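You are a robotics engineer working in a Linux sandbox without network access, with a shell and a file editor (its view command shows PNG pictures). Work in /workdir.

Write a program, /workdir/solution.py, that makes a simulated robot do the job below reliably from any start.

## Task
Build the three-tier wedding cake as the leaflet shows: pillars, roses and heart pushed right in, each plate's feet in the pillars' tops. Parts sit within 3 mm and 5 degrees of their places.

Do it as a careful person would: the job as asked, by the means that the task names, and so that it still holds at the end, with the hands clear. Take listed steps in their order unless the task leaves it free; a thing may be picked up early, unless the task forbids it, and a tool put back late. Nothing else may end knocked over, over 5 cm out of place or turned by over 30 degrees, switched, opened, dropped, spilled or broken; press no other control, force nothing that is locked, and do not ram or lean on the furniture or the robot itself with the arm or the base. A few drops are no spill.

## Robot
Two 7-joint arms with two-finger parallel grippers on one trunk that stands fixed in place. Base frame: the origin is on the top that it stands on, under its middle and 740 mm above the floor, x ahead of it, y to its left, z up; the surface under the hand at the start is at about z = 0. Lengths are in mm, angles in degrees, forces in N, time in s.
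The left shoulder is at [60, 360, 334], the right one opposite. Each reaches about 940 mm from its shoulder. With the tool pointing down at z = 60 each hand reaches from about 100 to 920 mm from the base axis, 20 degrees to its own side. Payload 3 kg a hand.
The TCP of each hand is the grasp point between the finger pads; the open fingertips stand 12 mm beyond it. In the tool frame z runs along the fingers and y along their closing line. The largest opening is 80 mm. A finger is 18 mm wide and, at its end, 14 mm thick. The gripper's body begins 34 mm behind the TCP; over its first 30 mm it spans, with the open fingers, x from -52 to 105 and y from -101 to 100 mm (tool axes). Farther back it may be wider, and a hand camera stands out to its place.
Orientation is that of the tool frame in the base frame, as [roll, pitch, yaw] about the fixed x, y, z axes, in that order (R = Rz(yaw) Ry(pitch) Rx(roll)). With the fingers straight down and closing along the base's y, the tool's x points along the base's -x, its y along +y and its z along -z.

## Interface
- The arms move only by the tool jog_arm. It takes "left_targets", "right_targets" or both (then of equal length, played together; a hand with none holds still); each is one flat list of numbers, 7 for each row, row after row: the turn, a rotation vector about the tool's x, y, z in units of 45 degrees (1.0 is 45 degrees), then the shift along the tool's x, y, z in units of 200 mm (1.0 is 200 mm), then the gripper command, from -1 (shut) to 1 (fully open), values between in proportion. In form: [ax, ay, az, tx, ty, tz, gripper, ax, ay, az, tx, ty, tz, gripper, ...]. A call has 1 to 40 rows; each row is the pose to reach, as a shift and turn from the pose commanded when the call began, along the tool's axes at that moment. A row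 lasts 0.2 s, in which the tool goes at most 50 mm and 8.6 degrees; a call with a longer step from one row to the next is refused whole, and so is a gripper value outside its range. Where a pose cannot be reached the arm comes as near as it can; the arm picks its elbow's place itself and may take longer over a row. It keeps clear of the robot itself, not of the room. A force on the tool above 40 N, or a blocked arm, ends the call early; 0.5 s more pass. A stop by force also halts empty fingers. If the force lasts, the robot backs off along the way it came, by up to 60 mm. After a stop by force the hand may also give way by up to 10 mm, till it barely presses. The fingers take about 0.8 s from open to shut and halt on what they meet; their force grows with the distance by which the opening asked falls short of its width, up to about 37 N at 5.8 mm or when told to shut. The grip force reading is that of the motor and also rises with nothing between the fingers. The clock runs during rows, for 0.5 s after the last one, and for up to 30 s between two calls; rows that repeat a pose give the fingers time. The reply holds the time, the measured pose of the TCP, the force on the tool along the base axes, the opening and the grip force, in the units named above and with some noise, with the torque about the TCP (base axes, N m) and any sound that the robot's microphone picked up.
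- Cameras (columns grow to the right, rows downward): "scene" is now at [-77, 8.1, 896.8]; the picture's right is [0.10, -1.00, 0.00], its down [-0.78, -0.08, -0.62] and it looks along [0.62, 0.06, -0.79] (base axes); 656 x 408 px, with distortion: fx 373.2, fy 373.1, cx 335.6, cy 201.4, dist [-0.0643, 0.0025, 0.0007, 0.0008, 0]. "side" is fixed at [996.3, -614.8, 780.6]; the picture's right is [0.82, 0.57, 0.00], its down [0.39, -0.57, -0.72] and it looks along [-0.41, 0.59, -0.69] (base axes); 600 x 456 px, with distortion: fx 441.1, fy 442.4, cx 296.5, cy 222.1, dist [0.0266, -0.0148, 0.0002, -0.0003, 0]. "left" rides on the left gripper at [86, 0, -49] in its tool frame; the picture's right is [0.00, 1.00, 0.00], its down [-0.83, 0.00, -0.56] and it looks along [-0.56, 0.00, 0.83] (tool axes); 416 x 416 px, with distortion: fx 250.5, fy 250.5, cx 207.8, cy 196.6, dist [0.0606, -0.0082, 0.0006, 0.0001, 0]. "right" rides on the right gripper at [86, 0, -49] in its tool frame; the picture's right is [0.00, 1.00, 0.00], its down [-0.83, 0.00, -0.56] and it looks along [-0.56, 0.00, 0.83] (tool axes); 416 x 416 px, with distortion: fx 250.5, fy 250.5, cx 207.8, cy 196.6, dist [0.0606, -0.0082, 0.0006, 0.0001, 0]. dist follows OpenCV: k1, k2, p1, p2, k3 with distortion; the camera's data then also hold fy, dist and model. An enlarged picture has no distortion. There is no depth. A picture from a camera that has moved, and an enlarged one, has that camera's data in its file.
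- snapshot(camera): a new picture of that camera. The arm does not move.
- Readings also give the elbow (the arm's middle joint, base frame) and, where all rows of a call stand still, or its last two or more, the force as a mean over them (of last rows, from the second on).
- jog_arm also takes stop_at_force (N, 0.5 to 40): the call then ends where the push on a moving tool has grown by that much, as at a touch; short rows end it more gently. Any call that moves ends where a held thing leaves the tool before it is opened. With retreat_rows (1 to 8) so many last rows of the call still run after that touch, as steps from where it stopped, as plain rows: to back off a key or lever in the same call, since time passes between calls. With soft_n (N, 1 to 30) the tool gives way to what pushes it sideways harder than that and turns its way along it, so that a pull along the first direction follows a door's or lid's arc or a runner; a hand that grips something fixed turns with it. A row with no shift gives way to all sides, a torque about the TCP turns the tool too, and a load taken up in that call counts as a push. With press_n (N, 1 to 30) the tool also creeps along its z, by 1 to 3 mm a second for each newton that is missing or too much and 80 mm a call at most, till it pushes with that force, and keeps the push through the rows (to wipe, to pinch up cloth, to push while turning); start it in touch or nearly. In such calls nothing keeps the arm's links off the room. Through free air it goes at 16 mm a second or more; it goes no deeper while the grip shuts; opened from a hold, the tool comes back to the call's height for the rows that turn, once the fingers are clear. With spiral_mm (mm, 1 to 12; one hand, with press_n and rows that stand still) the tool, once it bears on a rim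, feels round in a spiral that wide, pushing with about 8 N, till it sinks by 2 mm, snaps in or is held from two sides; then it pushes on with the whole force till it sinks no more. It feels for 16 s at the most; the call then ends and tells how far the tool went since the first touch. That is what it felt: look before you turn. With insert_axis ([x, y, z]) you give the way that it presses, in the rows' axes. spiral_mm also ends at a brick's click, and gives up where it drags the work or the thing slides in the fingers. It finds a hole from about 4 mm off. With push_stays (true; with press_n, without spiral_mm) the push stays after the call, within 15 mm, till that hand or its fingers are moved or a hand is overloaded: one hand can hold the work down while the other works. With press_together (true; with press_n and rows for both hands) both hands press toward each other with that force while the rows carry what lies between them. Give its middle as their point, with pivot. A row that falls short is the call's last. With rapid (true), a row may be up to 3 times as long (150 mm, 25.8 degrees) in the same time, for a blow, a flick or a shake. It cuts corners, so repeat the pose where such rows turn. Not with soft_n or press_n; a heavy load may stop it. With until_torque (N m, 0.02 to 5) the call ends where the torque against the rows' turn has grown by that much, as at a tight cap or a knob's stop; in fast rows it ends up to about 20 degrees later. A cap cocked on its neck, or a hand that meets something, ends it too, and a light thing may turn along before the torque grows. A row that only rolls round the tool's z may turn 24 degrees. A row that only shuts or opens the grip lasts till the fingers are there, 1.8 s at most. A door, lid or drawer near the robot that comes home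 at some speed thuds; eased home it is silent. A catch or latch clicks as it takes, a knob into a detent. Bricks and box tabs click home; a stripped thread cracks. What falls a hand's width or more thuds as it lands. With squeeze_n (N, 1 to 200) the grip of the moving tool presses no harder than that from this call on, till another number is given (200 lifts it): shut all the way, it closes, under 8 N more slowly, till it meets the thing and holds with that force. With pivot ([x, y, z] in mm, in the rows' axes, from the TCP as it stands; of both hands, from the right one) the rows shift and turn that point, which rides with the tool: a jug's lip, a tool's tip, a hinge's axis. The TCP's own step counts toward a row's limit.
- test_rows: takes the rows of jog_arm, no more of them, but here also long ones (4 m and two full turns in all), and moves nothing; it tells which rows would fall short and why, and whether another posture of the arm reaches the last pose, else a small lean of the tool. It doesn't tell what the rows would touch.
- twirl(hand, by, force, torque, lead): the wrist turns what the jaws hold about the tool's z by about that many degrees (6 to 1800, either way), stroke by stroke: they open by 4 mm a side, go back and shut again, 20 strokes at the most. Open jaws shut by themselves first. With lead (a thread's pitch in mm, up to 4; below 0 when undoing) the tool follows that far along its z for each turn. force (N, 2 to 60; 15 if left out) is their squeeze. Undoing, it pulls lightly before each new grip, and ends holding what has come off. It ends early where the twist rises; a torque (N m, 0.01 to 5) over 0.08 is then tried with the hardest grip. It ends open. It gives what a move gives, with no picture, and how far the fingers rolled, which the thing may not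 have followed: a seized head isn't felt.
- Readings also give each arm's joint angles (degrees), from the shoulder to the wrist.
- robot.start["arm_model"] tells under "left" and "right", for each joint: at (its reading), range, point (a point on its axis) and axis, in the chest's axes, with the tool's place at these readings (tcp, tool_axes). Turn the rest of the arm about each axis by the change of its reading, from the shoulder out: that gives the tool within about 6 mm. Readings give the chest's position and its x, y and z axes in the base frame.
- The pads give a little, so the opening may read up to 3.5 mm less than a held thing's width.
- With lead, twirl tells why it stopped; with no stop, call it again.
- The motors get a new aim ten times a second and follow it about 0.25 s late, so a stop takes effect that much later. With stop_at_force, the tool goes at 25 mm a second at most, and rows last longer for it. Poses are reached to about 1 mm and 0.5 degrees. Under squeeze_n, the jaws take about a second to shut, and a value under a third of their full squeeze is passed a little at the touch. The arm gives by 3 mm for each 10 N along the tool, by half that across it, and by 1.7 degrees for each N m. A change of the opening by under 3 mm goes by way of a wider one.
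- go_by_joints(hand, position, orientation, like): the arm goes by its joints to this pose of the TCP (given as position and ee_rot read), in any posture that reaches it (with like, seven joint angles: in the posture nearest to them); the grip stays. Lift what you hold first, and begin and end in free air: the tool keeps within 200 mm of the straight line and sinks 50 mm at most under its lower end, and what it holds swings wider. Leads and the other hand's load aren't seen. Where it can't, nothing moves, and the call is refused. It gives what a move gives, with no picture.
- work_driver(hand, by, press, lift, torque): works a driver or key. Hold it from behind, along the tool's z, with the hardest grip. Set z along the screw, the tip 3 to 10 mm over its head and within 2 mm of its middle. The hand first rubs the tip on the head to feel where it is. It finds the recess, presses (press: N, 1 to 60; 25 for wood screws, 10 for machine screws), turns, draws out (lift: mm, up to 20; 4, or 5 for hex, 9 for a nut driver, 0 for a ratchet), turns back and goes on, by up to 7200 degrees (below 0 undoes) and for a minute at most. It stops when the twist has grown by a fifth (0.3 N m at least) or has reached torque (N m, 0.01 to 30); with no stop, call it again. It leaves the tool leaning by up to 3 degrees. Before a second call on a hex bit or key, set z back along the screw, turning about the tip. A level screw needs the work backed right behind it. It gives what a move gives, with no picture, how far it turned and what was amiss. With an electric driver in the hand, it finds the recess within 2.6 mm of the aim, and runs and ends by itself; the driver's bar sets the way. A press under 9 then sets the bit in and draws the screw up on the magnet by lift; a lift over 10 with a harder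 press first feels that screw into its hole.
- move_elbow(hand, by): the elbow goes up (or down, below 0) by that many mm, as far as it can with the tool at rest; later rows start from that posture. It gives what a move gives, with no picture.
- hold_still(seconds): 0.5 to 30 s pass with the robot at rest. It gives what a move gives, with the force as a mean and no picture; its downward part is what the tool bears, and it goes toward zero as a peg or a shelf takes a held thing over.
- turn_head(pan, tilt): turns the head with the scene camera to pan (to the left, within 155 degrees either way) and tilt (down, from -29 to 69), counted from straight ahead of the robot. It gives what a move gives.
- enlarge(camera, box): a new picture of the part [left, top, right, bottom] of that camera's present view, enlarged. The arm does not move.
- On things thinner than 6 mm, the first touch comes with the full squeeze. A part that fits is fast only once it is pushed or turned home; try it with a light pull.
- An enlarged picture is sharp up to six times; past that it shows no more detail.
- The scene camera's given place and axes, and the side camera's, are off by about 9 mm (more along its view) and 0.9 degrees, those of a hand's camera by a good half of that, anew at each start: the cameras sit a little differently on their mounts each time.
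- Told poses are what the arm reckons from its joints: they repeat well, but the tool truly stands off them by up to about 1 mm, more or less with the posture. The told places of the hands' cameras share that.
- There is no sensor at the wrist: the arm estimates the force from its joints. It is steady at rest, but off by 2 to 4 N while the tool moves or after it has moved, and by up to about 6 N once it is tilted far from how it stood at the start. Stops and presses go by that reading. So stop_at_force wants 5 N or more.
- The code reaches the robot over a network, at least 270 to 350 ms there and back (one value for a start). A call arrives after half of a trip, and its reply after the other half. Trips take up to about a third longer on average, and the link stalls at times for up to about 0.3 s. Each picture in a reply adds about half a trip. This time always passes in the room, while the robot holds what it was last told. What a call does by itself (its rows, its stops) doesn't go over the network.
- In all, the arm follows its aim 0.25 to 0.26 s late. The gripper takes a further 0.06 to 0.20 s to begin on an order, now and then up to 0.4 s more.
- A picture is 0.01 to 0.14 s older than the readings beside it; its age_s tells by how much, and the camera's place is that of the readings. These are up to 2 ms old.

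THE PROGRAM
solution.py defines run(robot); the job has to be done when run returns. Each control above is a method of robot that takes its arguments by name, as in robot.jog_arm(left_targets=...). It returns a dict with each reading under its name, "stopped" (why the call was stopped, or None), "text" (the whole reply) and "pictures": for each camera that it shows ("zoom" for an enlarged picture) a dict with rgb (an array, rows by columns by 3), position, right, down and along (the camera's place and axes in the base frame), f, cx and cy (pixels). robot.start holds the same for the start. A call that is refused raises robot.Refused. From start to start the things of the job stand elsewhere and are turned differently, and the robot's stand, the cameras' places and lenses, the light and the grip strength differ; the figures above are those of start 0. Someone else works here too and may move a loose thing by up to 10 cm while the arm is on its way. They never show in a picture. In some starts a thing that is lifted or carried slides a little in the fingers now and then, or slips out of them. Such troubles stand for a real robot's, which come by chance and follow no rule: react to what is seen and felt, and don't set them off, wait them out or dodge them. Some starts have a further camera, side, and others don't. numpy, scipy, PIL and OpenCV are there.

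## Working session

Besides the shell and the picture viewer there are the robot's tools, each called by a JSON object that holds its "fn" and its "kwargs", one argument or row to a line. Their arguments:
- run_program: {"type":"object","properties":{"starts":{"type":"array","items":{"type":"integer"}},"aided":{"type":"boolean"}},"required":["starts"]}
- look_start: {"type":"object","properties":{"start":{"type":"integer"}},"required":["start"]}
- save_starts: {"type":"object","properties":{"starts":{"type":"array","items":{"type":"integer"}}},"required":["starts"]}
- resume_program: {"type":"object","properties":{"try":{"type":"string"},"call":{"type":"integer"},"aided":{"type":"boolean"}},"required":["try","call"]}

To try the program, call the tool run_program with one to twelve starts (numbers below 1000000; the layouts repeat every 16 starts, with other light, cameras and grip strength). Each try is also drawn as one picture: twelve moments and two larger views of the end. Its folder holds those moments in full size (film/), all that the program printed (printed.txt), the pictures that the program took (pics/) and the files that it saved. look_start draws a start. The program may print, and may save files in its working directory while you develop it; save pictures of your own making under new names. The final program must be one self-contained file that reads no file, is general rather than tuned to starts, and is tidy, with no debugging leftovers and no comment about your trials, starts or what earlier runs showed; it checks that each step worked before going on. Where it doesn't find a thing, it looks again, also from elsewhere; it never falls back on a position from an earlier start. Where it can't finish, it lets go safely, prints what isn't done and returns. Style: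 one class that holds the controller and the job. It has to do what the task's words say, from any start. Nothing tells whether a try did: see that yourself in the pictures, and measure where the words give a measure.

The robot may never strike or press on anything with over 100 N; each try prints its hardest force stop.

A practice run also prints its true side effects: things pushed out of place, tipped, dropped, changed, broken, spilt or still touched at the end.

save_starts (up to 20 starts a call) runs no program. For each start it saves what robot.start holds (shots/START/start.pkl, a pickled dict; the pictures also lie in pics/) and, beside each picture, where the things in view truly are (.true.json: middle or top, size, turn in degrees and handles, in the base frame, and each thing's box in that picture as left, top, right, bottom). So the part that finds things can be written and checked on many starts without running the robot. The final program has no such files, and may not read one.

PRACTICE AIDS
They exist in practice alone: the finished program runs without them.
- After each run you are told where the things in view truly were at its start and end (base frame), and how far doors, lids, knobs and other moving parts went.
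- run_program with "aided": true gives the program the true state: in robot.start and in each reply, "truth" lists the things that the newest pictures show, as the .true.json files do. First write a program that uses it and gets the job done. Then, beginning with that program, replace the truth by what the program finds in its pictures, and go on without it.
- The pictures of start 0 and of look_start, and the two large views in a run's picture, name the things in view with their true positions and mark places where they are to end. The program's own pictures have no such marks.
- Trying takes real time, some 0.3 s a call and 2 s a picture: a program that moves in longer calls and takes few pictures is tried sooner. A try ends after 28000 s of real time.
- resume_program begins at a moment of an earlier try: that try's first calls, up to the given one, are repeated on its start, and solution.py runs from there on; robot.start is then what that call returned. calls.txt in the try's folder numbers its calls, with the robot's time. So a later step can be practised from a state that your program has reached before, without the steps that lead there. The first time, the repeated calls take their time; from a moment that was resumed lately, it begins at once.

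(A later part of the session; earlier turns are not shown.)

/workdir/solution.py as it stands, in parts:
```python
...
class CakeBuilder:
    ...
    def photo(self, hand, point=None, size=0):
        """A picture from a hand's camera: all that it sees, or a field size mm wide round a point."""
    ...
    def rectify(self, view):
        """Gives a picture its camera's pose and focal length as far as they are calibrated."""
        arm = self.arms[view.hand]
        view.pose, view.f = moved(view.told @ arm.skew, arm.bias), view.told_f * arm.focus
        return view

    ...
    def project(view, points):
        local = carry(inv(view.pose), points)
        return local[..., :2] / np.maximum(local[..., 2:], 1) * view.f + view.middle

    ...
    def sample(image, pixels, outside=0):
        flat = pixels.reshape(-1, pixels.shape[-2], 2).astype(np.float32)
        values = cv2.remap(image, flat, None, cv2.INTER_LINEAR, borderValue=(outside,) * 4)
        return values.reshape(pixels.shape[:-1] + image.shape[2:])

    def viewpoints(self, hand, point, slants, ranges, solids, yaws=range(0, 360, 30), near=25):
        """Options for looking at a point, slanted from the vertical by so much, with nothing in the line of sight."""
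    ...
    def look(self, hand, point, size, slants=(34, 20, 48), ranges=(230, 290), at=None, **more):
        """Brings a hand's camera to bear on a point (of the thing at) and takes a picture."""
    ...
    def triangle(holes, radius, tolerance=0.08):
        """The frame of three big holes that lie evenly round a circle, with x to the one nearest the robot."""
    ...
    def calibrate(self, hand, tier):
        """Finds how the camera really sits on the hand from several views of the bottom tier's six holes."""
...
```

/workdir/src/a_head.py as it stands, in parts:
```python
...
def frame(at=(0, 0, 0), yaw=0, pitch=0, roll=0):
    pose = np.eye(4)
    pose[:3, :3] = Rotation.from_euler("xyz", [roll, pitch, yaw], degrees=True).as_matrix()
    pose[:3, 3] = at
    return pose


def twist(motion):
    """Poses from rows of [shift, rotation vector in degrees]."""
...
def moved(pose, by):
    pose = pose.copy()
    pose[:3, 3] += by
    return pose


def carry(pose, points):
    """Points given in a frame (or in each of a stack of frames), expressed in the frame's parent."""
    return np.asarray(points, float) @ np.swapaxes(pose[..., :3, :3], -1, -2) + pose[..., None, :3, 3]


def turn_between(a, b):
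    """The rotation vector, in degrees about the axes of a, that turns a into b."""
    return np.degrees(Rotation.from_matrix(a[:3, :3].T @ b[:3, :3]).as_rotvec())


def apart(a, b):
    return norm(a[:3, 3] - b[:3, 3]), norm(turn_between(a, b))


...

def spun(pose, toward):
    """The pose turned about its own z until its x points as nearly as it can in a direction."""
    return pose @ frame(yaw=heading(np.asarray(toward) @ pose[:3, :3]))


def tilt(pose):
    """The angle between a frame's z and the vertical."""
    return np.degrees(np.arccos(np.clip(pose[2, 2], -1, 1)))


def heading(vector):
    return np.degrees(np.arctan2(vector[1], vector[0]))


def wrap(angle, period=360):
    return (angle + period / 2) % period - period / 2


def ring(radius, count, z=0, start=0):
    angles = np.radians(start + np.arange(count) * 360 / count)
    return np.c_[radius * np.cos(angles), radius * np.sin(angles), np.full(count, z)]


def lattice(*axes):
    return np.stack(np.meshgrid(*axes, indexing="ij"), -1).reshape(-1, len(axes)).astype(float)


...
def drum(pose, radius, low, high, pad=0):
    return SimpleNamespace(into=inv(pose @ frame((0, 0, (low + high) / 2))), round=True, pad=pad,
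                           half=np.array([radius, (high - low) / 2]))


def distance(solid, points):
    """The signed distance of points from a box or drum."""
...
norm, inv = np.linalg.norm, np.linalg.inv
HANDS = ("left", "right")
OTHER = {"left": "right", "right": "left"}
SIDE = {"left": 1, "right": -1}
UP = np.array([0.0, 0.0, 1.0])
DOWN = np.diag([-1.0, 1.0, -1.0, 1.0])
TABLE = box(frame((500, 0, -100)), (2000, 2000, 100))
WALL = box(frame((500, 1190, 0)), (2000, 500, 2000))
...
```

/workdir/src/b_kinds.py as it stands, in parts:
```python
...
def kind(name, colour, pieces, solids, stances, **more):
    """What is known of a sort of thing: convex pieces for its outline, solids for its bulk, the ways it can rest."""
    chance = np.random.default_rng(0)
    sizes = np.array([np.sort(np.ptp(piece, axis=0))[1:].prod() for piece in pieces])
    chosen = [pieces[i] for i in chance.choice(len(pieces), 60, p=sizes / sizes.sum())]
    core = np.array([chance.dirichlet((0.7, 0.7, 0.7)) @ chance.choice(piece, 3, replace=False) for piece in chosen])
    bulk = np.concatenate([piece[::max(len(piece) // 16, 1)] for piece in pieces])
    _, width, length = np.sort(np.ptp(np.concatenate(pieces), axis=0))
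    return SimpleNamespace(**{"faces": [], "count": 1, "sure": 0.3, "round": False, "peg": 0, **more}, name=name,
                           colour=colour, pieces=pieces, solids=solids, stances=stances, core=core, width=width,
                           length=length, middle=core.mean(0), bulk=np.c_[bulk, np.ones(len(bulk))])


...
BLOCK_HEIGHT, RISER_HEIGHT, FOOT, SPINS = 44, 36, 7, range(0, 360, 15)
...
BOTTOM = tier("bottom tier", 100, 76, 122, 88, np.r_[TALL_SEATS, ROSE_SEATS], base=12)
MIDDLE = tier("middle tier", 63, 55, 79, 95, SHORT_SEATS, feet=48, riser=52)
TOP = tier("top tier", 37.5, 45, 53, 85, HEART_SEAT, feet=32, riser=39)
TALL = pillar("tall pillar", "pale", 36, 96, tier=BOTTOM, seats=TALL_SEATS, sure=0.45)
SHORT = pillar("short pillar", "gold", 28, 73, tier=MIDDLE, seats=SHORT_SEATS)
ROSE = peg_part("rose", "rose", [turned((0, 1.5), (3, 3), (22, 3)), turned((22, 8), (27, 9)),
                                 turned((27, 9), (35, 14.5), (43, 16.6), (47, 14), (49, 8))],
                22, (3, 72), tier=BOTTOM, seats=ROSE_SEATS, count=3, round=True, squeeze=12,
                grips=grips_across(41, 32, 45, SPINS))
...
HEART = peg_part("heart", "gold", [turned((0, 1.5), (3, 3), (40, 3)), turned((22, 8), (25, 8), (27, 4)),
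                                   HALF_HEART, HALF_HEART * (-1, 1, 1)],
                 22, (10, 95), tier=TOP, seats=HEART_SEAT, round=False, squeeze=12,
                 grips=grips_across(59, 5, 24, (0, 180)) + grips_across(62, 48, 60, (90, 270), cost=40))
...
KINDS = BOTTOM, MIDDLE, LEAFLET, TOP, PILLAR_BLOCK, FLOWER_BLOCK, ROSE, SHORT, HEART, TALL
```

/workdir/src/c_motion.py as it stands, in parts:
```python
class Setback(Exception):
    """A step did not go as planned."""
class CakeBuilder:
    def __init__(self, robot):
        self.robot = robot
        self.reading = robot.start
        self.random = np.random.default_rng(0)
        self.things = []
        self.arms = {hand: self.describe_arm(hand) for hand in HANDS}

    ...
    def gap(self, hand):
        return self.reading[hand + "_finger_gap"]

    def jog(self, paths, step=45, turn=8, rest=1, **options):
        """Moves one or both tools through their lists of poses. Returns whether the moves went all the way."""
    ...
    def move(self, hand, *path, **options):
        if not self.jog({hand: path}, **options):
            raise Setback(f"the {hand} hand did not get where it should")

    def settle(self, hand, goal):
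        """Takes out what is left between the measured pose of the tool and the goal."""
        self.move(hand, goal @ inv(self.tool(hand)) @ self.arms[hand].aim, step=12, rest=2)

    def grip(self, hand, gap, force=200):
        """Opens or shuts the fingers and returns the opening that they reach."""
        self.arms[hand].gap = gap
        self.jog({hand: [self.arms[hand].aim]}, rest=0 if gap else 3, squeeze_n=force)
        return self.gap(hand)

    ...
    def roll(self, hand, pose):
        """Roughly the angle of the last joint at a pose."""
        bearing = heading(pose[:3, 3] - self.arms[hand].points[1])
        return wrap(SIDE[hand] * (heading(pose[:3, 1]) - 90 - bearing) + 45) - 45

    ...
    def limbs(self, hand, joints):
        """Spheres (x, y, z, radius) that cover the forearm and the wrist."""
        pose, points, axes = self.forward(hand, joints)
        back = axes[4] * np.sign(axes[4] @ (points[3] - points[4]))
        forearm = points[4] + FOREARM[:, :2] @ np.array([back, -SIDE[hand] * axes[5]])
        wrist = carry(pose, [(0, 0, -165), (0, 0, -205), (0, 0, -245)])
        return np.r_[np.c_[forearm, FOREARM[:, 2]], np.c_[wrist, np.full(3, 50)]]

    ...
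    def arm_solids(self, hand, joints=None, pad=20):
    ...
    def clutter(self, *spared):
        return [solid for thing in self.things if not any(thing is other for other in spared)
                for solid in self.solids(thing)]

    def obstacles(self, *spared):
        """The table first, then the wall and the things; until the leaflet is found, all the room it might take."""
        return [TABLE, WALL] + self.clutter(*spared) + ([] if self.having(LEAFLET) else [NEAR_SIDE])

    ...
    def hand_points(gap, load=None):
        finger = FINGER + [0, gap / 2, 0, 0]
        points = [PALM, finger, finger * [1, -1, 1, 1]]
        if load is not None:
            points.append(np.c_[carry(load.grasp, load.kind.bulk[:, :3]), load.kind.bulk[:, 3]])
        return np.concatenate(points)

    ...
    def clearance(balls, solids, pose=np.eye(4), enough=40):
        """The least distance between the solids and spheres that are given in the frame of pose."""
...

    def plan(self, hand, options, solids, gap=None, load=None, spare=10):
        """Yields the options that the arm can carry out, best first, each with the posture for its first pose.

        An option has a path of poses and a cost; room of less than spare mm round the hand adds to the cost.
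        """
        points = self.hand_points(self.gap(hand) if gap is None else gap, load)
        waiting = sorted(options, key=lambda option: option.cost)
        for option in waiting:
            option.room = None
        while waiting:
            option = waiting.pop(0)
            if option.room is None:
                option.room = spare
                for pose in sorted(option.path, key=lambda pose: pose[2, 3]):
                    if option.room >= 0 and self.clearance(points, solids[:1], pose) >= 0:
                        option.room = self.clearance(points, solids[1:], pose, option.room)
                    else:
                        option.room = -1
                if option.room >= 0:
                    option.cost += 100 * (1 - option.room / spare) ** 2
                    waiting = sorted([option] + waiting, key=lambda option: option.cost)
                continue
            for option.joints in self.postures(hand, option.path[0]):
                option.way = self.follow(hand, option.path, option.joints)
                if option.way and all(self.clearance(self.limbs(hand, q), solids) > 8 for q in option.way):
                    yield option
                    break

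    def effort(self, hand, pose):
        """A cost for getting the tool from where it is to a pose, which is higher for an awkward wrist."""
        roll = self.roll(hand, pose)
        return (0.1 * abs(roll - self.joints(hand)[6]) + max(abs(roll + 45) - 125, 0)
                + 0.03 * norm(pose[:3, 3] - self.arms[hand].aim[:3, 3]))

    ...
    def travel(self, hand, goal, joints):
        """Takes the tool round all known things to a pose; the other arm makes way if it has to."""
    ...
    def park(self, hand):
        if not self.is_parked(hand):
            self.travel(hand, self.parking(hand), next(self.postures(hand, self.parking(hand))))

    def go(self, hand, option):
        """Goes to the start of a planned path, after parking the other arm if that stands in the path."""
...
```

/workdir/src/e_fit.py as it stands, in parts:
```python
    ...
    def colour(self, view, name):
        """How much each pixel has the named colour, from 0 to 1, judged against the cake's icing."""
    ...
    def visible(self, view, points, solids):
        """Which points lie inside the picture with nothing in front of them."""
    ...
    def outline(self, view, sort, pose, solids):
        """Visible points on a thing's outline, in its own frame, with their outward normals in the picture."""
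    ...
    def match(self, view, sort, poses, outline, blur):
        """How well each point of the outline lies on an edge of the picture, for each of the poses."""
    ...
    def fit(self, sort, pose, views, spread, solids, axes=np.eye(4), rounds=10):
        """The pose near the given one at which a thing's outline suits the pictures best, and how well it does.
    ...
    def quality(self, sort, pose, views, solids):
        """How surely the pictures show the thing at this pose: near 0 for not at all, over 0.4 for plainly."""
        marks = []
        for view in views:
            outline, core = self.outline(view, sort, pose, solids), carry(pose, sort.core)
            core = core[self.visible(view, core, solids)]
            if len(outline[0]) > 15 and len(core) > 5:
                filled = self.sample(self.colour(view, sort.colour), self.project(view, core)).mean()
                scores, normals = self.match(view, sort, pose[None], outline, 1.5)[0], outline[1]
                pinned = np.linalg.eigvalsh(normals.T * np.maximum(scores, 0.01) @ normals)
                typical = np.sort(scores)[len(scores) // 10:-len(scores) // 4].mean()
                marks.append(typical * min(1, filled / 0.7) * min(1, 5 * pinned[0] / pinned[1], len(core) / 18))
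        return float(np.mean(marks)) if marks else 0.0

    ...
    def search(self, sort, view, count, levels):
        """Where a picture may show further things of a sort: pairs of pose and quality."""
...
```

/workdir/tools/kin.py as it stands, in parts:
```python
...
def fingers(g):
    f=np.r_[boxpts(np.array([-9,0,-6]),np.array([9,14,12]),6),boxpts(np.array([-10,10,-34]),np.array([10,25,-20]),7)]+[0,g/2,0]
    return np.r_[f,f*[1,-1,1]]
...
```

```bash
cd /workdir; cat > src/f_find.py <<'E'

    # ---------------------------------------------------------------- keeping track of the things

    def having(self, sort):
        return [thing for thing in self.things if thing.kind is sort]

    def add(self, sort, pose, placed=False):
        self.things.append(SimpleNamespace(kind=sort, pose=pose, placed=placed, studied=placed))
        return self.things[-1]

    def forget(self, thing):
        self.things = [other for other in self.things if other is not thing]

    @staticmethod
    def centre(sort, pose):
        return carry(pose, [sort.middle])[0]

    def carriers(self, sort):
        return [hand for hand, arm in self.arms.items() if arm.load is not None and arm.load.kind is sort]

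    def missing(self, sort):
        return sort.count - len(self.carriers(sort)) - len(self.having(sort))

    @staticmethod
    def nearer_first(point):
        return HANDS if point[1] > 0 else HANDS[::-1]

    def take_stock(self, view, sorts, levels):
        """Drops the loose things that a picture shows to be gone, then adds the missing ones that it shows."""
        for thing in [thing for thing in self.things if not thing.placed]:
            sort, solids = thing.kind, self.clutter(thing)
            if (self.visible(view, carry(thing.pose, sort.core), solids).mean() > 0.7
                    and self.fit(sort, thing.pose, [view], (2, 2, 0, 0, 0, 1), solids, rounds=6)[1] < 0.15):
                self.forget(thing)
        for sort in filter(self.missing, sorts):
            hits = self.search(sort, view, self.missing(sort), levels if sort.peg else (0,))
            for pose, mark in sorted(hits, key=lambda hit: -hit[1]):
                core = carry(pose, sort.core)
                if mark > 0.25 and self.missing(sort) and not any(
                        self.covered(view, core, other) for other in self.things if other.kind.colour == sort.colour):
                    close = self.photo(view.hand, core.mean(0), 1.3 * sort.length + 50)
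                    pose, mark = self.fit(sort, pose, [close], self.slack(sort, pose, 2, 0), self.clutter(), rounds=8)
                    if mark > sort.sure:
                        self.add(sort, pose)

    def covered(self, view, points, thing):
        """Whether most of these points fall on a known thing of a like size in the picture."""
        hull = cv2.convexHull(self.project(view, carry(thing.pose, thing.kind.bulk[:, :3])).astype(np.float32))
        inside = [cv2.pointPolygonTest(hull, tuple(pixel), False) > 0 for pixel in self.project(view, points)]
        return np.mean(inside) > 0.5 and thing.kind.width < 3 * np.ptp(points, axis=0).max()

    @staticmethod
    def slack(sort, pose, across, up):
        """How far a thing at rest may be off a pose, for a fit: an upright one stays upright."""
        lean = 0 if tilt(pose) < 1 else 4
        return across, across, up, lean, lean, 0 if sort.round and not lean else 4

    def scan(self, sorts=KINDS):
        """Looks over the table from one station after another until nothing of these sorts is missing."""
        for number, (hand, point, slants, reach, yaws) in enumerate(STATIONS):
            if not any(map(self.missing, sorts)):
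                break
            try:
                if self.arms[OTHER[hand]].aim[2, 3] < 300:
                    self.park(OTHER[hand])
                view = self.look(hand, np.array(point), 2000, slants, (reach,), yaws=yaws, near=200)
            except Setback:
                continue
            self.overviews.append(view)
            tops = {round(thing.pose[2, 3]) for sort in (BOTTOM, MIDDLE, TOP) for thing in self.having(sort)}
            self.take_stock(view, sorts, (0, 12, BLOCK_HEIGHT, *tops) if number > 2 else (0,))
        blocks = [solid for thing in self.things if thing.kind.colour == "wood" for solid in self.solids(thing)]
        for part in [thing for thing in self.things if thing.kind.peg and not thing.studied]:
            if tilt(part.pose) > 1 or all(distance(solid, part.pose[None, :3, 3])[0] > -5 for solid in blocks):
                self.study(part)

    def study(self, part):
        """Makes out, from two sides, how a part that is out of its block lies, and what is next to it."""
        sort, spot = part.kind, self.centre(part.kind, part.pose)
        hand = self.nearer_first(spot)[0]
        views = [self.look(hand, spot, 230, (25, 12, 40), (260, 320), part)]
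        yaws = heading(views[0].pose[:3, 2]) + np.r_[70:300:20]
        views.append(self.look(hand, spot, 230, (30, 42, 15), (260, 320), part, yaws=yaws))
        self.forget(part)
        for thing in self.things:
            if not thing.placed and norm(self.centre(thing.kind, thing.pose) - spot) < 130:
                pose, mark = self.fit(thing.kind, thing.pose, views, self.slack(thing.kind, thing.pose, 2, 0), self.clutter(thing))
                thing.pose = self.squared(thing.kind, pose) if mark > thing.kind.sure else thing.pose
        level = max(carry(part.pose, sort.bulk[:, :3])[:, 2].min(), 0) if tilt(part.pose) > 45 else 0
        hits = [hit for view in views for hit in self.search(sort, view, 1, {0, level if level > 8 else 0})]
        best = sort.sure, None
        for pose in [part.pose] + [pose for pose, _ in sorted(hits, key=lambda hit: -hit[1])[:5]]:
            if norm(self.centre(sort, pose) - spot) < 60:
                for lean in (0, 10) if tilt(pose) < 1 else (10,):
                    turn = 0 if sort.round and not lean else 8
                    pose, mark = self.fit(sort, pose, views, (4, 4, 5, lean, lean, turn), self.clutter(), rounds=14)
                    best = max(best, (mark - lean / 200, pose), key=lambda entry: entry[0])
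        if best[1] is not None:
            self.add(sort, self.squared(sort, best[1])).studied = True

    @staticmethod
    def squared(sort, pose):
        """A round part's pose with its x level, since its turn about its own axis means nothing."""
        return spun(pose, np.cross(UP, pose[:3, 2])) if sort.round and tilt(pose) > 1 else pose

    def refit(self, thing, views):
        """Brings a thing's pose up to date from these pictures; it is forgotten if the last one does not show it."""
        sort, solids = thing.kind, self.clutter(thing)
        pose, _ = self.fit(sort, thing.pose, views, self.slack(sort, thing.pose, 3, 1.5 * (len(views) > 1)), solids)
        if self.quality(sort, pose, views[-1:], solids) < 0.6 * sort.sure:
            self.forget(thing)
            raise Setback(f"the {sort.name} is no longer where it was")
        thing.pose = spun(pose, thing.pose[:3, 0]) if sort.round else pose

    def loose(self, sort):
        """The things of a sort that are still to be placed, upright ones first."""
        self.scan([other for other in KINDS if not any(other is lost for lost in self.given_up)])
        self.given_up = [other for other in KINDS if self.missing(other) and not other.grips and other is not MIDDLE]
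        things = [thing for thing in self.having(sort) if not thing.placed]
        if not things:
            raise Setback(f"no {sort.name} was found")
        return sorted(things, key=lambda thing: (round(tilt(thing.pose) / 30), thing.studied))

    def orient(self):
        """Finds the bottom tier, calibrates both cameras on it and ties both arms to one frame."""
        self.things = []
        self.scan([BOTTOM])
        if self.missing(BOTTOM):
            raise Setback("the bottom tier was not found")
        tier = self.things[0]
        poses = {hand: self.calibrate(hand, tier) for hand in HANDS[::-1]}
        middle = np.mean([pose[:3, 3] for pose in poses.values()], 0)
        tier.pose = frame((*middle[:2], BOTTOM.top), heading(sum(pose[:3, 0] for pose in poses.values())))
        tier.placed, self.overviews = True, []
        for hand, arm in self.arms.items():
            arm.bias = tier.pose[:3, 3] - poses[hand][:3, 3]
            arm.aim = moved(arm.aim, arm.bias)
E
cat > src/g_pegs.py <<'E'

    # ---------------------------------------------------------------- taking up and putting down

    def approach(self, hand, thing, grip):
        """The option of taking a thing with a grip: from afar, from near, into the grip and up."""
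        hold = thing.pose @ grip.tool
        path = [hold @ frame((0, 0, -back)) for back in (120, 45, 20, 0)] + [moved(hold, (thing.kind.peg + 25) * UP)]
        slope = 180 - tilt(hold)
        return SimpleNamespace(path=path, grip=grip, gap=grip.opening, slope=slope,
                               cost=grip.cost + 0.4 * slope + self.effort(hand, hold))

    def approaches(self, hand, thing):
        options = [self.approach(hand, thing, grip) for grip in thing.kind.grips if (thing.pose @ grip.tool)[2, 2] < -0.5]
        return self.plan(hand, options, self.obstacles(thing))

    def holds(self, hand):
        width = self.arms[hand].load.grip.width
        return 0.6 * width < self.gap(hand) < width + 9

    def take(self, hand, thing, option):
        """Goes for a thing, looking at it twice on the way, grips it and lifts it."""
        arm, sort, grip, views = self.arms[hand], thing.kind, option.grip, []
        arm.gap = grip.opening
        self.go(hand, option)
        for stage in (1, 2):
            views.append(self.photo(hand, self.centre(sort, thing.pose), 1.2 * sort.length + 40))
            self.refit(thing, views)
            option = next(self.plan(hand, [self.approach(hand, thing, grip)], self.obstacles(thing)), None)
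            if option is None:
                raise Setback(f"there is no room to take the {sort.name} this way")
            self.ease(hand, option.path[stage])
        reached = self.ease(hand, option.path[3], step=4, stop_at_force=7)
        if reached:
            self.grip(hand, 0, sort.squeeze)
        arm.load = SimpleNamespace(kind=sort, grasp=inv(grip.tool), grip=grip, origin=thing.pose, failures=0)
        if not reached or not self.holds(hand):
            self.let_go(hand)
            self.forget(thing)
            raise Setback(f"the fingers missed the {sort.name}")
        self.forget(thing)
        if not self.jog({hand: [moved(arm.aim, (sort.peg + 25) * UP)]}, stop_at_force=12) or not self.holds(hand):
            raise Setback(f"the {sort.name} did not come up in the fingers")

    def let_go(self, hand, back=60):
        """Opens the fingers and draws them back."""
        arm = self.arms[hand]
        opening, arm.load = arm.load.grip.opening, None
        self.grip(hand, opening)
        self.jog({hand: [arm.aim @ frame((0, 0, -back))]}, step=20)

    def free_spots(self):
        """Places on the bare table with room round them, the roomiest first."""
        spots = lattice(range(440, 800, 30), range(-500, 560, 30), [0])
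        room = np.min([distance(solid, spots + 20 * UP) for solid in self.obstacles()[1:]], 0)
        bare = [max(self.sample(self.colour(view, "table"), self.project(view, spot + ring(70, 12))).mean()
                    for view in self.overviews) > 0.9 for spot in spots]
        order = np.argsort(norm(spots - (600, 0, 0), axis=1) / 8 - np.minimum(room, 130))
        return spots[order][np.array(bare)[order] & (room[order] > 70)]

    def set_down(self, hand):
        """Puts what a hand holds on the bare table, a peg part lying with its top toward the arm if that can be."""
        arm, options = self.arms[hand], []
        sort, spots = arm.load.kind, self.free_spots()
        spots = spots[np.argsort(SIDE[hand] * spots[:, 1] < 0, kind="stable")][:12:2]
        for (rank, spot), stance, spin in product(enumerate(spots), sort.stances[::-1], SPINS if sort.round else (0, 180)):
            pose = moved(stance, spot - self.centre(sort, stance) * (1, 1, 0)) @ frame(yaw=spin)
            hold = moved(pose, 2 * UP) @ inv(arm.load.grasp)
            if hold[2, 2] < -0.6 and carry(pose, sort.bulk[:, :3])[:, 2].min() < 3:
                toward = pose[:3, 2] @ (arm.points[1] - spot) / norm(arm.points[1] - spot)
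                options.append(SimpleNamespace(path=[moved(hold, 80 * UP), moved(hold, 20 * UP), hold], pose=pose,
                                               cost=5 * rank - 80 * toward + 180 - tilt(hold) + self.effort(hand, hold)))
        option = next(self.plan(hand, options, self.obstacles(), gap=arm.load.grip.opening), None)
        if option is None:
            raise Setback(f"there is no room to put the {sort.name} down")
        self.go(hand, option)
        self.move(hand, option.path[1])
        self.ease(hand, option.path[2], step=3, stop_at_force=6)
        self.let_go(hand)
        self.add(sort, self.squared(sort, option.pose))

    # ---------------------------------------------------------------- roses, pillars and the heart

    def insertions(self, hand, sort, grasp, gap):
        """Yields the ways to bring a part that is held like this into one of its free holes."""
        tier, options = self.having(sort.tier)[0], []
        filled = [thing.pose[:3, 3] for thing in self.having(sort) if thing.placed]
        for socket, spin in product(sort.seats, SPINS if sort.round else (90, 270)):
            seat = frame(socket - sort.peg * UP, spin)
            if all(norm((tier.pose @ seat)[:3, 3] - other) > 10 for other in filled):
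                home = tier.pose @ seat @ inv(grasp)
                path = [moved(home, (sort.peg + HOVER) * UP), home, home @ frame((0, 0, -60))]
                options.append(SimpleNamespace(path=path, seat=seat, cost=self.effort(hand, home)))
        return self.plan(hand, options, self.obstacles(), gap=gap)

    def fetch(self, sort):
        """Takes up a part so that it can be put in; one that lies too awkwardly is first laid out in the open."""
        parts, usable, fallback = self.loose(sort), {}, None
        for part in parts:
            for hand in self.nearer_first(part.pose[:3, 3]):
                for option in self.approaches(hand, part):
                    fallback, grip = fallback or (hand, part, option), option.grip
                    if grip.family and (hand, grip.family) not in usable:
                        usable[hand, grip.family] = any(self.insertions(hand, sort, inv(grip.tool), grip.opening))
                    if usable.get((hand, grip.family)):
                        return self.take(hand, part, option)
        if fallback is None:
            self.forget(parts[0])
            raise Setback(f"the {sort.name} cannot be reached")
        self.take(*fallback)
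        self.set_down(fallback[0])
        raise Setback(f"the {sort.name} had to be laid out anew")

    def post_lookout(self, hand, work, point, tier, slants):
        """Brings the other hand's camera to where it sees a point across this hand's own line of sight."""
        other, closing = OTHER[hand], heading(work.path[0][:3, 1])
        sight = self.obstacles(tier) + self.arm_solids(hand, work.way[0], pad=0)
        options = self.viewpoints(other, point, slants, (330, 400), sight, range(0, 360, 15), near=12)
        for option in options:
            option.cost += 0.02 * wrap(option.yaw - closing, 180) ** 2
        busy = [solid for joints in work.way[::2] + work.way[-1:] for solid in self.arm_solids(hand, joints, pad=35)]
        option = next(self.plan(other, options, self.obstacles() + busy, spare=20), None)
        if option is not None:
            self.go(other, option)
        self.go(hand, work)
        posted = option is not None and apart(self.tool(other), option.path[0])[0] < 10
        return [hand, other] if posted else [hand]

    def hole_offset(self, view, tier, near):
        """How far from their known places a tier's holes appear in a picture, going mostly by the one near a point."""
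        holes, sockets = self.holes(view, tier.pose[2, 3])[:, :3], carry(tier.pose, tier.kind.sockets)
        pairs = [(hole - socket, 1 / (20 + norm(socket - near)) ** 2) for hole in holes for socket in sockets
                 if norm(hole - socket) < 5]
        return np.average([pair[0] for pair in pairs], 0, [pair[1] for pair in pairs]) if pairs else None

    def shift_cake(self, motion):
        for thing in self.things:
            if thing.placed:
                thing.pose = motion @ thing.pose

    def gauge(self, hand, views):
        """Measures how the load sits in the fingers."""
        load, tool = self.arms[hand].load, self.tool(hand)
        for spread in (2.5, 0.7, 2.5, 1.5, 5, 1.5), (6, 1, 8, 2, 20, 2):
            pose, mark = self.fit(load.kind, tool @ load.grasp, views, spread, self.clutter(), tool, rounds=14)
            if mark > 0.15:
                load.grasp = inv(tool) @ pose
                return
        raise Setback(f"the {load.kind.name} cannot be made out in the fingers")

    def insert(self, hand):
        """Lines the held part up with a hole by sight, pushes it right in, lets go and checks that it sits."""
        load = self.arms[hand].load
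        sort, tier = load.kind, self.having(load.kind.tier)[0]
        work = next(self.insertions(hand, sort, load.grasp, load.grip.opening), None)
        if work is None:
            raise Setback(f"the {sort.name} cannot be put in as it is held")
        hole = carry(tier.pose @ work.seat, [sort.peg * UP])[0]
        eyes, offsets = self.post_lookout(hand, work, hole, tier, (62, 52, 70)), {}

        def pictures(height):
            views = [self.photo(eye, hole + (height + sort.length) * 0.4 * UP, sort.length + height + 50) for eye in eyes]
            for view in views:
                offset = self.hole_offset(view, tier, hole)
                offsets[view.hand] = offsets.get(view.hand) if offset is None else offset
            if all(offset is None for offset in offsets.values()):
                self.find_cake(tier)
            own = np.zeros(3) if offsets[hand] is None else offsets[hand]
            for view in views[1:]:
                view.pose = moved(view.pose, 0 if offsets[view.hand] is None else own - offsets[view.hand])
            return views, moved(tier.pose @ work.seat, own)

        def tool_at(height):
            place = spun(seat, (self.tool(hand) @ load.grasp)[:3, 0]) if sort.round else seat
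            return moved(place, (sort.peg + height) * UP) @ inv(load.grasp)

        height = HOVER
        for _ in range(6):
            if not self.holds(hand):
                raise Setback(f"the {sort.name} slipped out of the fingers")
            views, seat = pictures(height)
            self.gauge(hand, views)
            shift, angle = apart(self.tool(hand) @ load.grasp, tool_at(height) @ load.grasp)
            if angle > 10:
                raise Setback(f"the {sort.name} turned in the fingers")
            if height < HOVER and shift < 1.5 and angle < 3:
                depths = np.r_[4, 2:-9:-1.5, -12:4 - sort.peg:-4, np.array([3.5, 2, 0.7, -0.5]) - sort.peg]
                self.ease(hand, *map(tool_at, depths), stop_at_force=6)
                if self.tool(hand)[2, 3] < tool_at(3 - sort.peg)[2, 3]:
                    break
                self.move(hand, moved(self.arms[hand].aim, (tool_at(9) - self.tool(hand))[2, 3] * UP), step=10)
            else:
                self.ease(hand, tool_at(9), step=10, rest=2)
            height = 9
        else:
            raise Setback(f"the {sort.name} does not go into its hole")
        self.let_go(hand)
        views = pictures(-sort.peg)[0] if tier.kind is BOTTOM else [self.photo(eye, hole, 2 * sort.length) for eye in eyes]
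        pose, mark = self.fit(sort, seat, views, (1, 1, 4, 1, 1, 0 if sort.round else 4), self.clutter())
        shift, angle = apart(pose, seat)
        if mark < 0.15 or shift > 2.5 or angle > 4.5:
            if mark > 0.15:
                self.add(sort, frame(pose[:3, 3], heading(pose[:3, 0]))).studied = True
            raise Setback(f"the {sort.name} does not sit in its place")
        self.add(sort, tier.pose @ work.seat, placed=True)

    def find_cake(self, tier):
        raise Setback("the cake's holes were not seen")

    def mount_part(self, sort):
        if not self.carriers(sort):
            self.fetch(sort)
        self.insert(self.carriers(sort)[0])
E
cat > src/h_tiers.py <<'E'

    # ---------------------------------------------------------------- the upper tiers

    def measure(self, tier, view):
        """A tier's pose from the holes in its top and, for the top tier, from its six pink dots; None if unseen."""
        holes = self.holes(view, tier.pose[2, 3])
        holes = holes[norm(holes[:, :3] - tier.pose[:3, 3], axis=1) < tier.kind.radius]
        if tier.kind is not TOP:
            return self.triangle(holes, norm(tier.kind.sockets[0]))
        if len(holes) != 1:
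            return None
        red = cv2.GaussianBlur(np.log(view.rgb[..., 0] + 4) - np.log(view.rgb[..., 1] + 4), (0, 0), 2)
        dots = ring(39, 360, -9)
        facing = dots @ (view.pose[:3, 3] - holes[0, :3]) * (1, 1, 0) if False else dots[:, :2] @ (view.pose[:2, 3] - holes[0, :2]) > 0
        pink = (self.sample(red, self.project(view, dots + holes[0, :3])) * facing).reshape(6, 60).sum(0)
        return frame(holes[0, :3], 180 + wrap(np.argmax(pink) - 30, 60))

    def locate(self, tier, *levels):
        """Finds a tier's pose from where both cameras' lines of sight cross; its top is likely at one of the levels."""
        sightings, yaws = [], np.r_[0:360:20]
        for hand in self.nearer_first(tier.pose[:3, 3])[::-1]:
            view = self.look(hand, tier.pose[:3, 3], 2.6 * tier.kind.plate, (34, 45, 25), (260, 330), tier, yaws=yaws)
            pose = self.measure(tier, view)
            if pose is None:
                self.forget(tier)
                raise Setback(f"the {tier.kind.name} is not where it should be")
            ray = view.pose[:3, 3] - pose[:3, 3]
            sightings.append((pose, ray / ray[2]))
            yaws = heading(view.pose[:3, 2]) + np.r_[70:300:20]
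        (first, one), (second, two) = sightings
        rise = (second - first)[:3, 3] @ (one - two) / norm(one - two) ** 2
        rise = next((level - first[2, 3] for level in levels if abs(first[2, 3] + rise - level) < 2.5), rise)
        yaw = heading(first[:3, 0])
        yaw += wrap(heading(second[:3, 0]) - yaw, 60) / 2
        tier.pose = frame((first[:3, 3] + second[:3, 3] + rise * (one + two)) / 2, yaw)

    def tier_seat(self, sort):
        """Where a tier belongs: on the pillars of the tier below, turned as that is."""
        post = TALL if sort is MIDDLE else SHORT
        return moved(self.having(post.tier)[0].pose, (post.height - post.peg + sort.height) * UP)

    def confirm(self, sort):
        """Checks that a tier which was just let go stands with its feet in the pillars' tops."""
        seat = self.tier_seat(sort)
        tier = self.add(sort, seat)
        self.locate(tier, seat[2, 3])
        tier.pose = frame(tier.pose[:3, 3], heading(seat[:3, 0]) + wrap(heading(tier.pose[:3, 0]) - heading(seat[:3, 0]), 60))
        if np.greater(apart(tier.pose, seat), (2.5, 4)).any():
            raise Setback(f"the {sort.name} does not sit on its pillars")
        tier.placed = True

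    def waiting_tier(self, sort):
        tier = self.loose(sort)[0]
        self.locate(tier, *[stance[2, 3] for stance in sort.stances])
        return tier

    def leave_riser(self, sort, pose):
        if abs(pose[2, 3] - sort.top) < 3:
            riser = SimpleNamespace(solids=[drum(np.eye(4), sort.riser, 0, RISER_HEIGHT)])
            self.fixtures += self.solids(SimpleNamespace(kind=riser, pose=frame((*pose[:2, 3], 0))))

    @staticmethod
    def cradle(pose, bearing, lean, out):
        """The tool's pose when the sides of its open fingers stand out mm off the rim of the middle tier's plate."""
        reach = np.sqrt(MIDDLE.plate ** 2 - (CRADLE_GAP / 2) ** 2) + out
        return pose @ frame(yaw=bearing) @ frame((reach, 0, 2 - MIDDLE.height), 180, -lean) @ DOWN @ frame((9, 0, -5))

    def cradles(self, tier, stages):
        """Yields pairs of options for both hands to hold the middle tier between them through these stages."""
        pairs = []
        for lean, bearing in product((24, 19, 14), range(0, 360, 10)):
            if -25 < wrap(bearing + heading(tier.pose[:3, 0]) - 90) + 90 < 205:
                pair = {}
                for hand, side in zip(HANDS, (bearing, bearing + 180)):
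                    path = [self.cradle(pose, side, lean, out) for pose, out in stages]
                    pair[hand] = SimpleNamespace(path=path, side=side, lean=lean, gap=CRADLE_GAP,
                                                 cost=3 * (24 - lean) + max(abs(self.roll(hand, path[1]) + 45) - 110, 0))
                pairs.append(pair)
        solids, found = self.obstacles(tier), []
        for pair in sorted(pairs, key=lambda pair: pair["left"].cost + pair["right"].cost):
            if found and pair["left"].cost + pair["right"].cost >= min(cost for cost, _ in found):
                found.sort(key=lambda entry: entry[0])
                yield found.pop(0)[1]
            if all(any(self.plan(hand, [option], solids, spare=15)) for hand, option in pair.items()):
                ways = [[option.way[int(i)] for i in np.linspace(0, len(option.way) - 1, 10)] for option in pair.values()]
                room = min(self.clearance(self.limbs("left", left), self.arm_solids("right", right, 0), enough=70)
                           for left, right in zip(*ways))
                if room > 25:
                    found.append((pair["left"].cost + pair["right"].cost + 70 - room, pair))
        yield from (pair for _, pair in sorted(found, key=lambda entry: entry[0]))

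    def mount_middle(self, sort):
        """Carries the middle tier by the rim of its plate, pressed lightly between both hands, onto the pillars."""
        tier = self.waiting_tier(sort)
        start, seat = tier.pose, self.tier_seat(sort)
        lifted, over = moved(start, (seat[2, 3] + HOVER - start[2, 3]) * UP), moved(seat, HOVER * UP)
        low, across = moved(seat, (FOOT + 2) * UP), glide(lifted, over)
        stages = [(moved(start, 90 * UP), 10), (moved(start, 40 * UP), 10), (start, 10), (start, -8), (lifted, -8)]
        stages += [(pose, -8) for pose in across[5::6] + [over, low]] + [(low, 10), (moved(low, 90 * UP), 10)]
        pair = next(self.cradles(tier, stages), None)
        if pair is None:
            raise Setback("the hands cannot get at the middle tier from both sides")

        def both(poses, out, **options):
            return self.jog({hand: [self.cradle(pose, option.side, option.lean, out) for pose in poses]
                             for hand, option in pair.items()}, **options)

        def pictures(pose):
            return [self.photo(hand, self.centre(sort, pose), 240) for hand in HANDS]

        self.park("right")
        for hand in HANDS:
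            self.arms[hand].gap = CRADLE_GAP
            self.travel(hand, pair[hand].path[0], pair[hand].joints)
        self.refit(tier, pictures(start))
        if apart(tier.pose, start)[0] > 3:
            raise Setback("the middle tier was moved")
        if not (both([moved(start, 30 * UP)], 10) and both([start], 10, step=5, stop_at_force=8)):
            raise Setback("the hands met something beside the middle tier")
        self.forget(tier)
        self.leave_riser(sort, start)
        carried = both([start], -8, step=3) and both(glide(start, lifted), -8)
        pictures(lifted)
        carried = carried and both(across, -8)
        pictures(over)
        carried = carried and both(glide(over, low), -8, rest=2)
        pictures(low)
        if carried:
            both([low], 10, step=1.2)
            pictures(low)
            both([moved(low, 90 * UP)], 10, step=20)
        self.confirm(sort)

    def mount_top(self, sort):
        """Takes the top tier gently by its sides, makes sure of where its feet are and stands it on the pillars."""
        seat = self.tier_seat(sort)

        def placings(hand, grasp):
            options = []
            for turn in (0, 120, -120):
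                home = seat @ frame(yaw=turn) @ inv(grasp)
                options.append(SimpleNamespace(path=[moved(home, (FOOT + HOVER) * UP), home, moved(home, 60 * UP)],
                                               turn=turn, cost=abs(turn) + self.effort(hand, home)))
            return self.plan(hand, options, self.obstacles(), gap=80)

        if not self.carriers(sort):
            tier = self.waiting_tier(sort)
            choice = next(((hand, option) for hand in self.nearer_first(tier.pose[:3, 3])
                           for option in self.approaches(hand, tier) if any(placings(hand, inv(option.grip.tool)))), None)
            if choice is None:
                raise Setback("the top tier cannot be reached")
            self.take(choice[0], tier, choice[1])
            self.leave_riser(sort, tier.pose)
        hand = self.carriers(sort)[0]
        load = self.arms[hand].load
        work = next(placings(hand, load.grasp), None)
        if work is None:
            raise Setback("the top tier cannot be put on as it is held")
        feet = seat[:3, 3] + (HOVER - sort.height) * UP
        eyes = self.post_lookout(hand, work, feet, None, (90, 85, 95))
        views = [self.photo(eye, feet + 10 * UP, 140) for eye in eyes]
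        home = seat @ frame(yaw=work.turn) @ inv(load.grasp)
        self.ease(hand, moved(home, (FOOT + 4) * UP), step=10, rest=2)
        views = [self.photo(eye, feet - 10 * UP, 140) for eye in eyes]
        self.ease(hand, moved(home, (FOOT - 2) * UP), step=1.5, stop_at_force=6)
        views = [self.photo(eye, feet - 10 * UP, 140) for eye in eyes]
        self.let_go(hand)
        views = [self.photo(eye, feet - 10 * UP, 140) for eye in eyes]
        self.confirm(sort)
E
cat > src/i_job.py <<'E'

    # ---------------------------------------------------------------- the job

    def recover(self):
        """After a setback: empty fingers are opened, and a load that keeps giving trouble is put down."""
        for hand, arm in self.arms.items():
            if np.greater(apart(self.tool(hand), arm.aim), (6, 3)).any():
                arm.aim = self.tool(hand)
            if arm.load is not None:
                arm.load.failures += 1
                if not self.holds(hand):
                    self.let_go(hand, back=0)
                elif arm.load.failures > 3:
                    self.set_down(hand)

    def persist(self, step, *arguments, tries=10):
        """Runs a step until it works, or raises its last setback."""
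        for attempt in range(tries):
            try:
                if attempt:
                    self.recover()
                return step(*arguments)
            except (Setback, self.robot.Refused) as trouble:
                print(f"Setback: {trouble}")
                reason = str(trouble)
        raise Setback(reason)

    def withdraw(self, hand):
        if self.arms[hand].load is not None:
            self.set_down(hand)
        self.park(hand)

    def build(self):
        steps = [(self.mount_part, ROSE), (self.mount_part, TALL), (self.mount_middle, MIDDLE),
                 (self.mount_part, SHORT), (self.mount_top, TOP), (self.mount_part, HEART)]
        try:
            self.persist(self.orient, tries=3)
            for step, sort in steps:
                while sum(thing.placed for thing in self.having(sort)) < sort.count:
                    self.persist(step, sort)
        except Setback as trouble:
            print(f"Giving up: {trouble}")
        for hand in HANDS:
            try:
                self.persist(self.withdraw, hand, tries=3)
            except Setback as trouble:
                print(f"The {hand} hand is not clear: {trouble}")
        undone = [sort.name for _, sort in steps if sum(thing.placed for thing in self.having(sort)) < sort.count]
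        print("Not done: " + ", ".join(undone) if undone else "The cake is built.")
E
cat > src/z_run.py <<'E'


def run(robot):
    CakeBuilder(robot).build()
E
python3 - <<'E'
p='/workdir/src/h_tiers.py';s=open(p).read()
s=s.replace("dots @ (view.pose[:3, 3] - holes[0, :3]) * (1, 1, 0) if False else ","")
open(p,'w').write(s)
p='/workdir/src/a_head.py';s=open(p).read()
s=s.replace('''def spun(pose''','''def glide(a, b):
    """Closely spaced poses after a, up to and with b, on a straight line that begins and ends slowly."""
    parts = np.linspace(0, 1, int(6 + 1.1 * np.sqrt(apart(a, b)[0]) + apart(a, b)[1] / 8))[1:, None]
    return list(a @ twist(np.r_[(inv(a) @ b)[:3, 3], turn_between(a, b)] * parts ** 2 * (3 - 2 * parts)))


def spun(pose''')
open(p,'w').write(s)
p='/workdir/src/b_kinds.py';s=open(p).read()
s=s.replace('"faces": [], ','"faces": [], "grips": [], ')
s=s.replace('''HEART_SEAT, feet=32, riser=39)''','''HEART_SEAT, feet=32, riser=39, squeeze=4.5, grips=[
    SimpleNamespace(tool=frame((0, 0, -15), yaw) @ DOWN, width=70, opening=80, cost=0) for yaw in range(30, 360, 60)])''')
s+='''
HOVER = 25  # how high over its place a thing is first looked at
CRADLE_GAP = 60  # the opening of the fingers that hold the middle tier's plate between their sides
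# Where to look for things: hand, point, slants, range and directions of view; first the whole table, then closer.
ANY_WAY = range(0, 360, 30)
STATIONS = [("right", (630, -190, 0), (0, 12), 480, ANY_WAY), ("left", (620, 300, 0), (0, 12), 480, ANY_WAY),
            ("right", (420, -200, 80), (25, 10), 440, range(120, 250, 30))]
STATIONS += [("left" if y > 0 else "right", (x, y, 0), (slant, 12), 420, ANY_WAY)
             for slant in (0, 25) for y in (130, -90, 380, -340) for x in (720, 460)]
'''
open(p,'w').write(s)
p='/workdir/src/c_motion.py';s=open(p).read()
s=s.replace("        self.things = []\n","        self.things, self.fixtures, self.overviews, self.given_up = [], [], [], []\n")
a=s.index("    def settle(");b=s.index("    def grip(")
s=s[:a]+'''    def ease(self, hand, *path, **options):
        """A short, exact move, which takes out what is left between the commanded and the measured pose."""
        lag = inv(self.tool(hand)) @ self.arms[hand].aim
        return self.jog({hand: [pose @ lag for pose in path]}, **options)

'''+s[b:]
s=s.replace("return [TABLE, WALL] + self.clutter(*spared) +","return [TABLE, WALL] + self.fixtures + self.clutter(*spared) +")
s=s.replace("def plan(self, hand, options, solids, gap=None, load=None, spare=10):","def plan(self, hand, options, solids, gap=None, spare=10):")
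s=s.replace("        points = self.hand_points(self.gap(hand) if gap is None else gap, load)\n","")
s=s.replace('''                option.room = spare
''','''                option.room, points = spare, self.hand_points(getattr(option, "gap", gap or self.gap(hand)))
''')
open(p,'w').write(s)
p='/workdir/src/e_fit.py';s=open(p).read()
s=s.replace("                scores, normals = self.match(view, sort, pose[None], outline, 1.5)[0], outline[1]\n",
"""                blur = 1.5 if view.f < 2.2 * norm(core[0] - view.pose[:3, 3]) else 3
                scores, normals = self.match(view, sort, pose[None], outline, blur)[0], outline[1]
""")
open(p,'w').write(s)
E
cat > tools/dev.py <<'E'


# ---- development logging only
import pickle,time,traceback,sys
np.set_printoptions(suppress=True,linewidth=220,precision=2)
def run(robot):
    k=CakeBuilder(robot);log=dict(views=[],fits=[],events=[]);t0=time.time();out=open('trace.txt','w')
    def say(*a):
        out.write('%.0f/%.0f #%d '%(k.reading['time_s'],time.time()-t0,n[0])+' '.join('%.2f'%x if isinstance(x,(float,np.floating)) else str(x) for x in a)+'\n');out.flush()
    n=[0];k.say=say
    def P(p):return '%s t%.1f y%.1f'%(p[:3,3].round(1),tilt(p),heading(p[:3,0]) if tilt(p)<45 or tilt(p)>135 else heading(p[:3,2]))
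    def wrapm(name,after=None,before=None):
        f=getattr(k,name)
        def g(*a,**kw):
            if before:before(*a,**kw)
            r=f(*a,**kw)
            if after:after(r,*a,**kw)
            return r
        setattr(k,name,g)
    def idx(v):return [i for i,w in enumerate(log['views']) if w is v][0]
    def a_call(r,c,**kw):
        n[0]+=1
        if c=='enlarge':return
        if c=='test_rows':say('  test_rows',{a:b for a,b in r.items() if a!='pictures'});return
        for h in HANDS:
            if h+'_targets' in kw or kw.get('hand')==h:
                say('  .',c[:3],h[0],len(kw.get(h+'_targets',[]))//7,P(k.tool(h)),'lag',np.array(apart(k.tool(h),k.arms[h].aim)),'F',np.array(r[h+'_wrist_force']).round(1),'gap',r[h+'_finger_gap'],r[h+'_finger_force'],('STOP '+r['stopped'][:200]) if r['stopped'] else '')
        if 'sound' in r['text'].lower():say('   SOUND',[l for l in r['text'].split('\n') if 'sound' in l.lower()])
    wrapm('call',a_call)
    def a_photo(v,*a,**kw):
        v.stack=[f.name for f in traceback.extract_stack() if f.name not in('g','a_photo','run','<listcomp>')][-4:];v.tools={h:k.tool(h) for h in HANDS};v.things=[(t.kind.name,t.pose.copy(),t.placed) for t in k.things];v.call=n[0];log['views'].append(v);say('  photo',len(log['views'])-1,v.hand,v.stack[-3:])
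    wrapm('photo',a_photo)
    def a_fit(r,sort,pose,views,spread,*a,**kw):
        who=[f.name for f in traceback.extract_stack() if f.name not in('g','a_fit','<listcomp>')][-1]
        if who=='search':return
        log['fits'].append(dict(who=who,sort=sort.name,start=pose,pose=r[0],q=r[1],views=[idx(v) for v in views],spread=spread,vp=[v.pose.copy() for v in views]))
        if who!='take_stock' or len(log['views'])-1==idx(views[0]) and views[0].f>260:say(' fit',len(log['fits'])-1,who,sort.name,log['fits'][-1]['views'],'q',r[1],P(r[0]),'d',(r[0]-pose)[:3,3].round(1),'a%.1f'%apart(r[0],pose)[1])
    wrapm('fit',a_fit)
    wrapm('add',lambda r,*a,**kw:say('ADD',r.kind.name,P(r.pose),'placed' if r.placed else ''))
    wrapm('hole_offset',lambda r,v,*a:say(' offset',v.hand,r))
    wrapm('measure',lambda r,t,v:say(' measure',v.hand,None if r is None else P(r)))
    wrapm('locate',lambda r,t,*a:say(' located',P(t.pose)))
    wrapm('calibrate',lambda r,h,t:say('CAL',h,P(r),k.arms[h].skew[:3,3],k.arms[h].focus))
    wrapm('take',before=lambda h,t,o:say('TAKE',h,t.kind.name,P(t.pose),getattr(o.grip,'family',''),'slope',o.slope,'room',o.room))
    wrapm('post_lookout',lambda r,*a:say(' eyes',r),lambda h,w,*a:say('WORK',h,P(w.path[1]),'room',w.room))
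    wrapm('set_down',before=lambda h:say('SET DOWN',h))
    wrapm('park',before=lambda h:say(' park',h))
    wrapm('recover',before=lambda:say('RECOVER'))
    init=Setback.__init__
    Setback.__init__=lambda s,*a:(init(s,*a),say('SETBACK',*a))[0]
    try:
        DEV(k) if 'DEV' in globals() else k.build()
    except Exception:
        traceback.print_exc(file=sys.stdout)
    finally:
        for v in log['views']:k.rectify(v);v.rgb=cv2.imencode('.png',v.rgb.astype(np.uint8))[1];v.maps={}
        for a in k.arms.values():a.load=None
        pickle.dump(dict(log,arms=k.arms,things=[(t.kind.name,t.pose,t.placed) for t in k.things]),open('log.pkl','wb'));say('END')
E
cat > build.sh <<'E'
#!/bin/bash
cd /workdir
if [ "$1" = dev ]; then cat src/[a-y]_*.py tools/dev.py $2 > solution.py; else cat src/[a-z]_*.py > solution.py; fi
python3 -m py_compile solution.py && wc -l solution.py
E
chmod +x build.sh; ./build.sh dev; python3 -m pyflakes solution.py 2>&1 | head
```

```text
1489 solution.py
python3.13: No module named pyflakes
```

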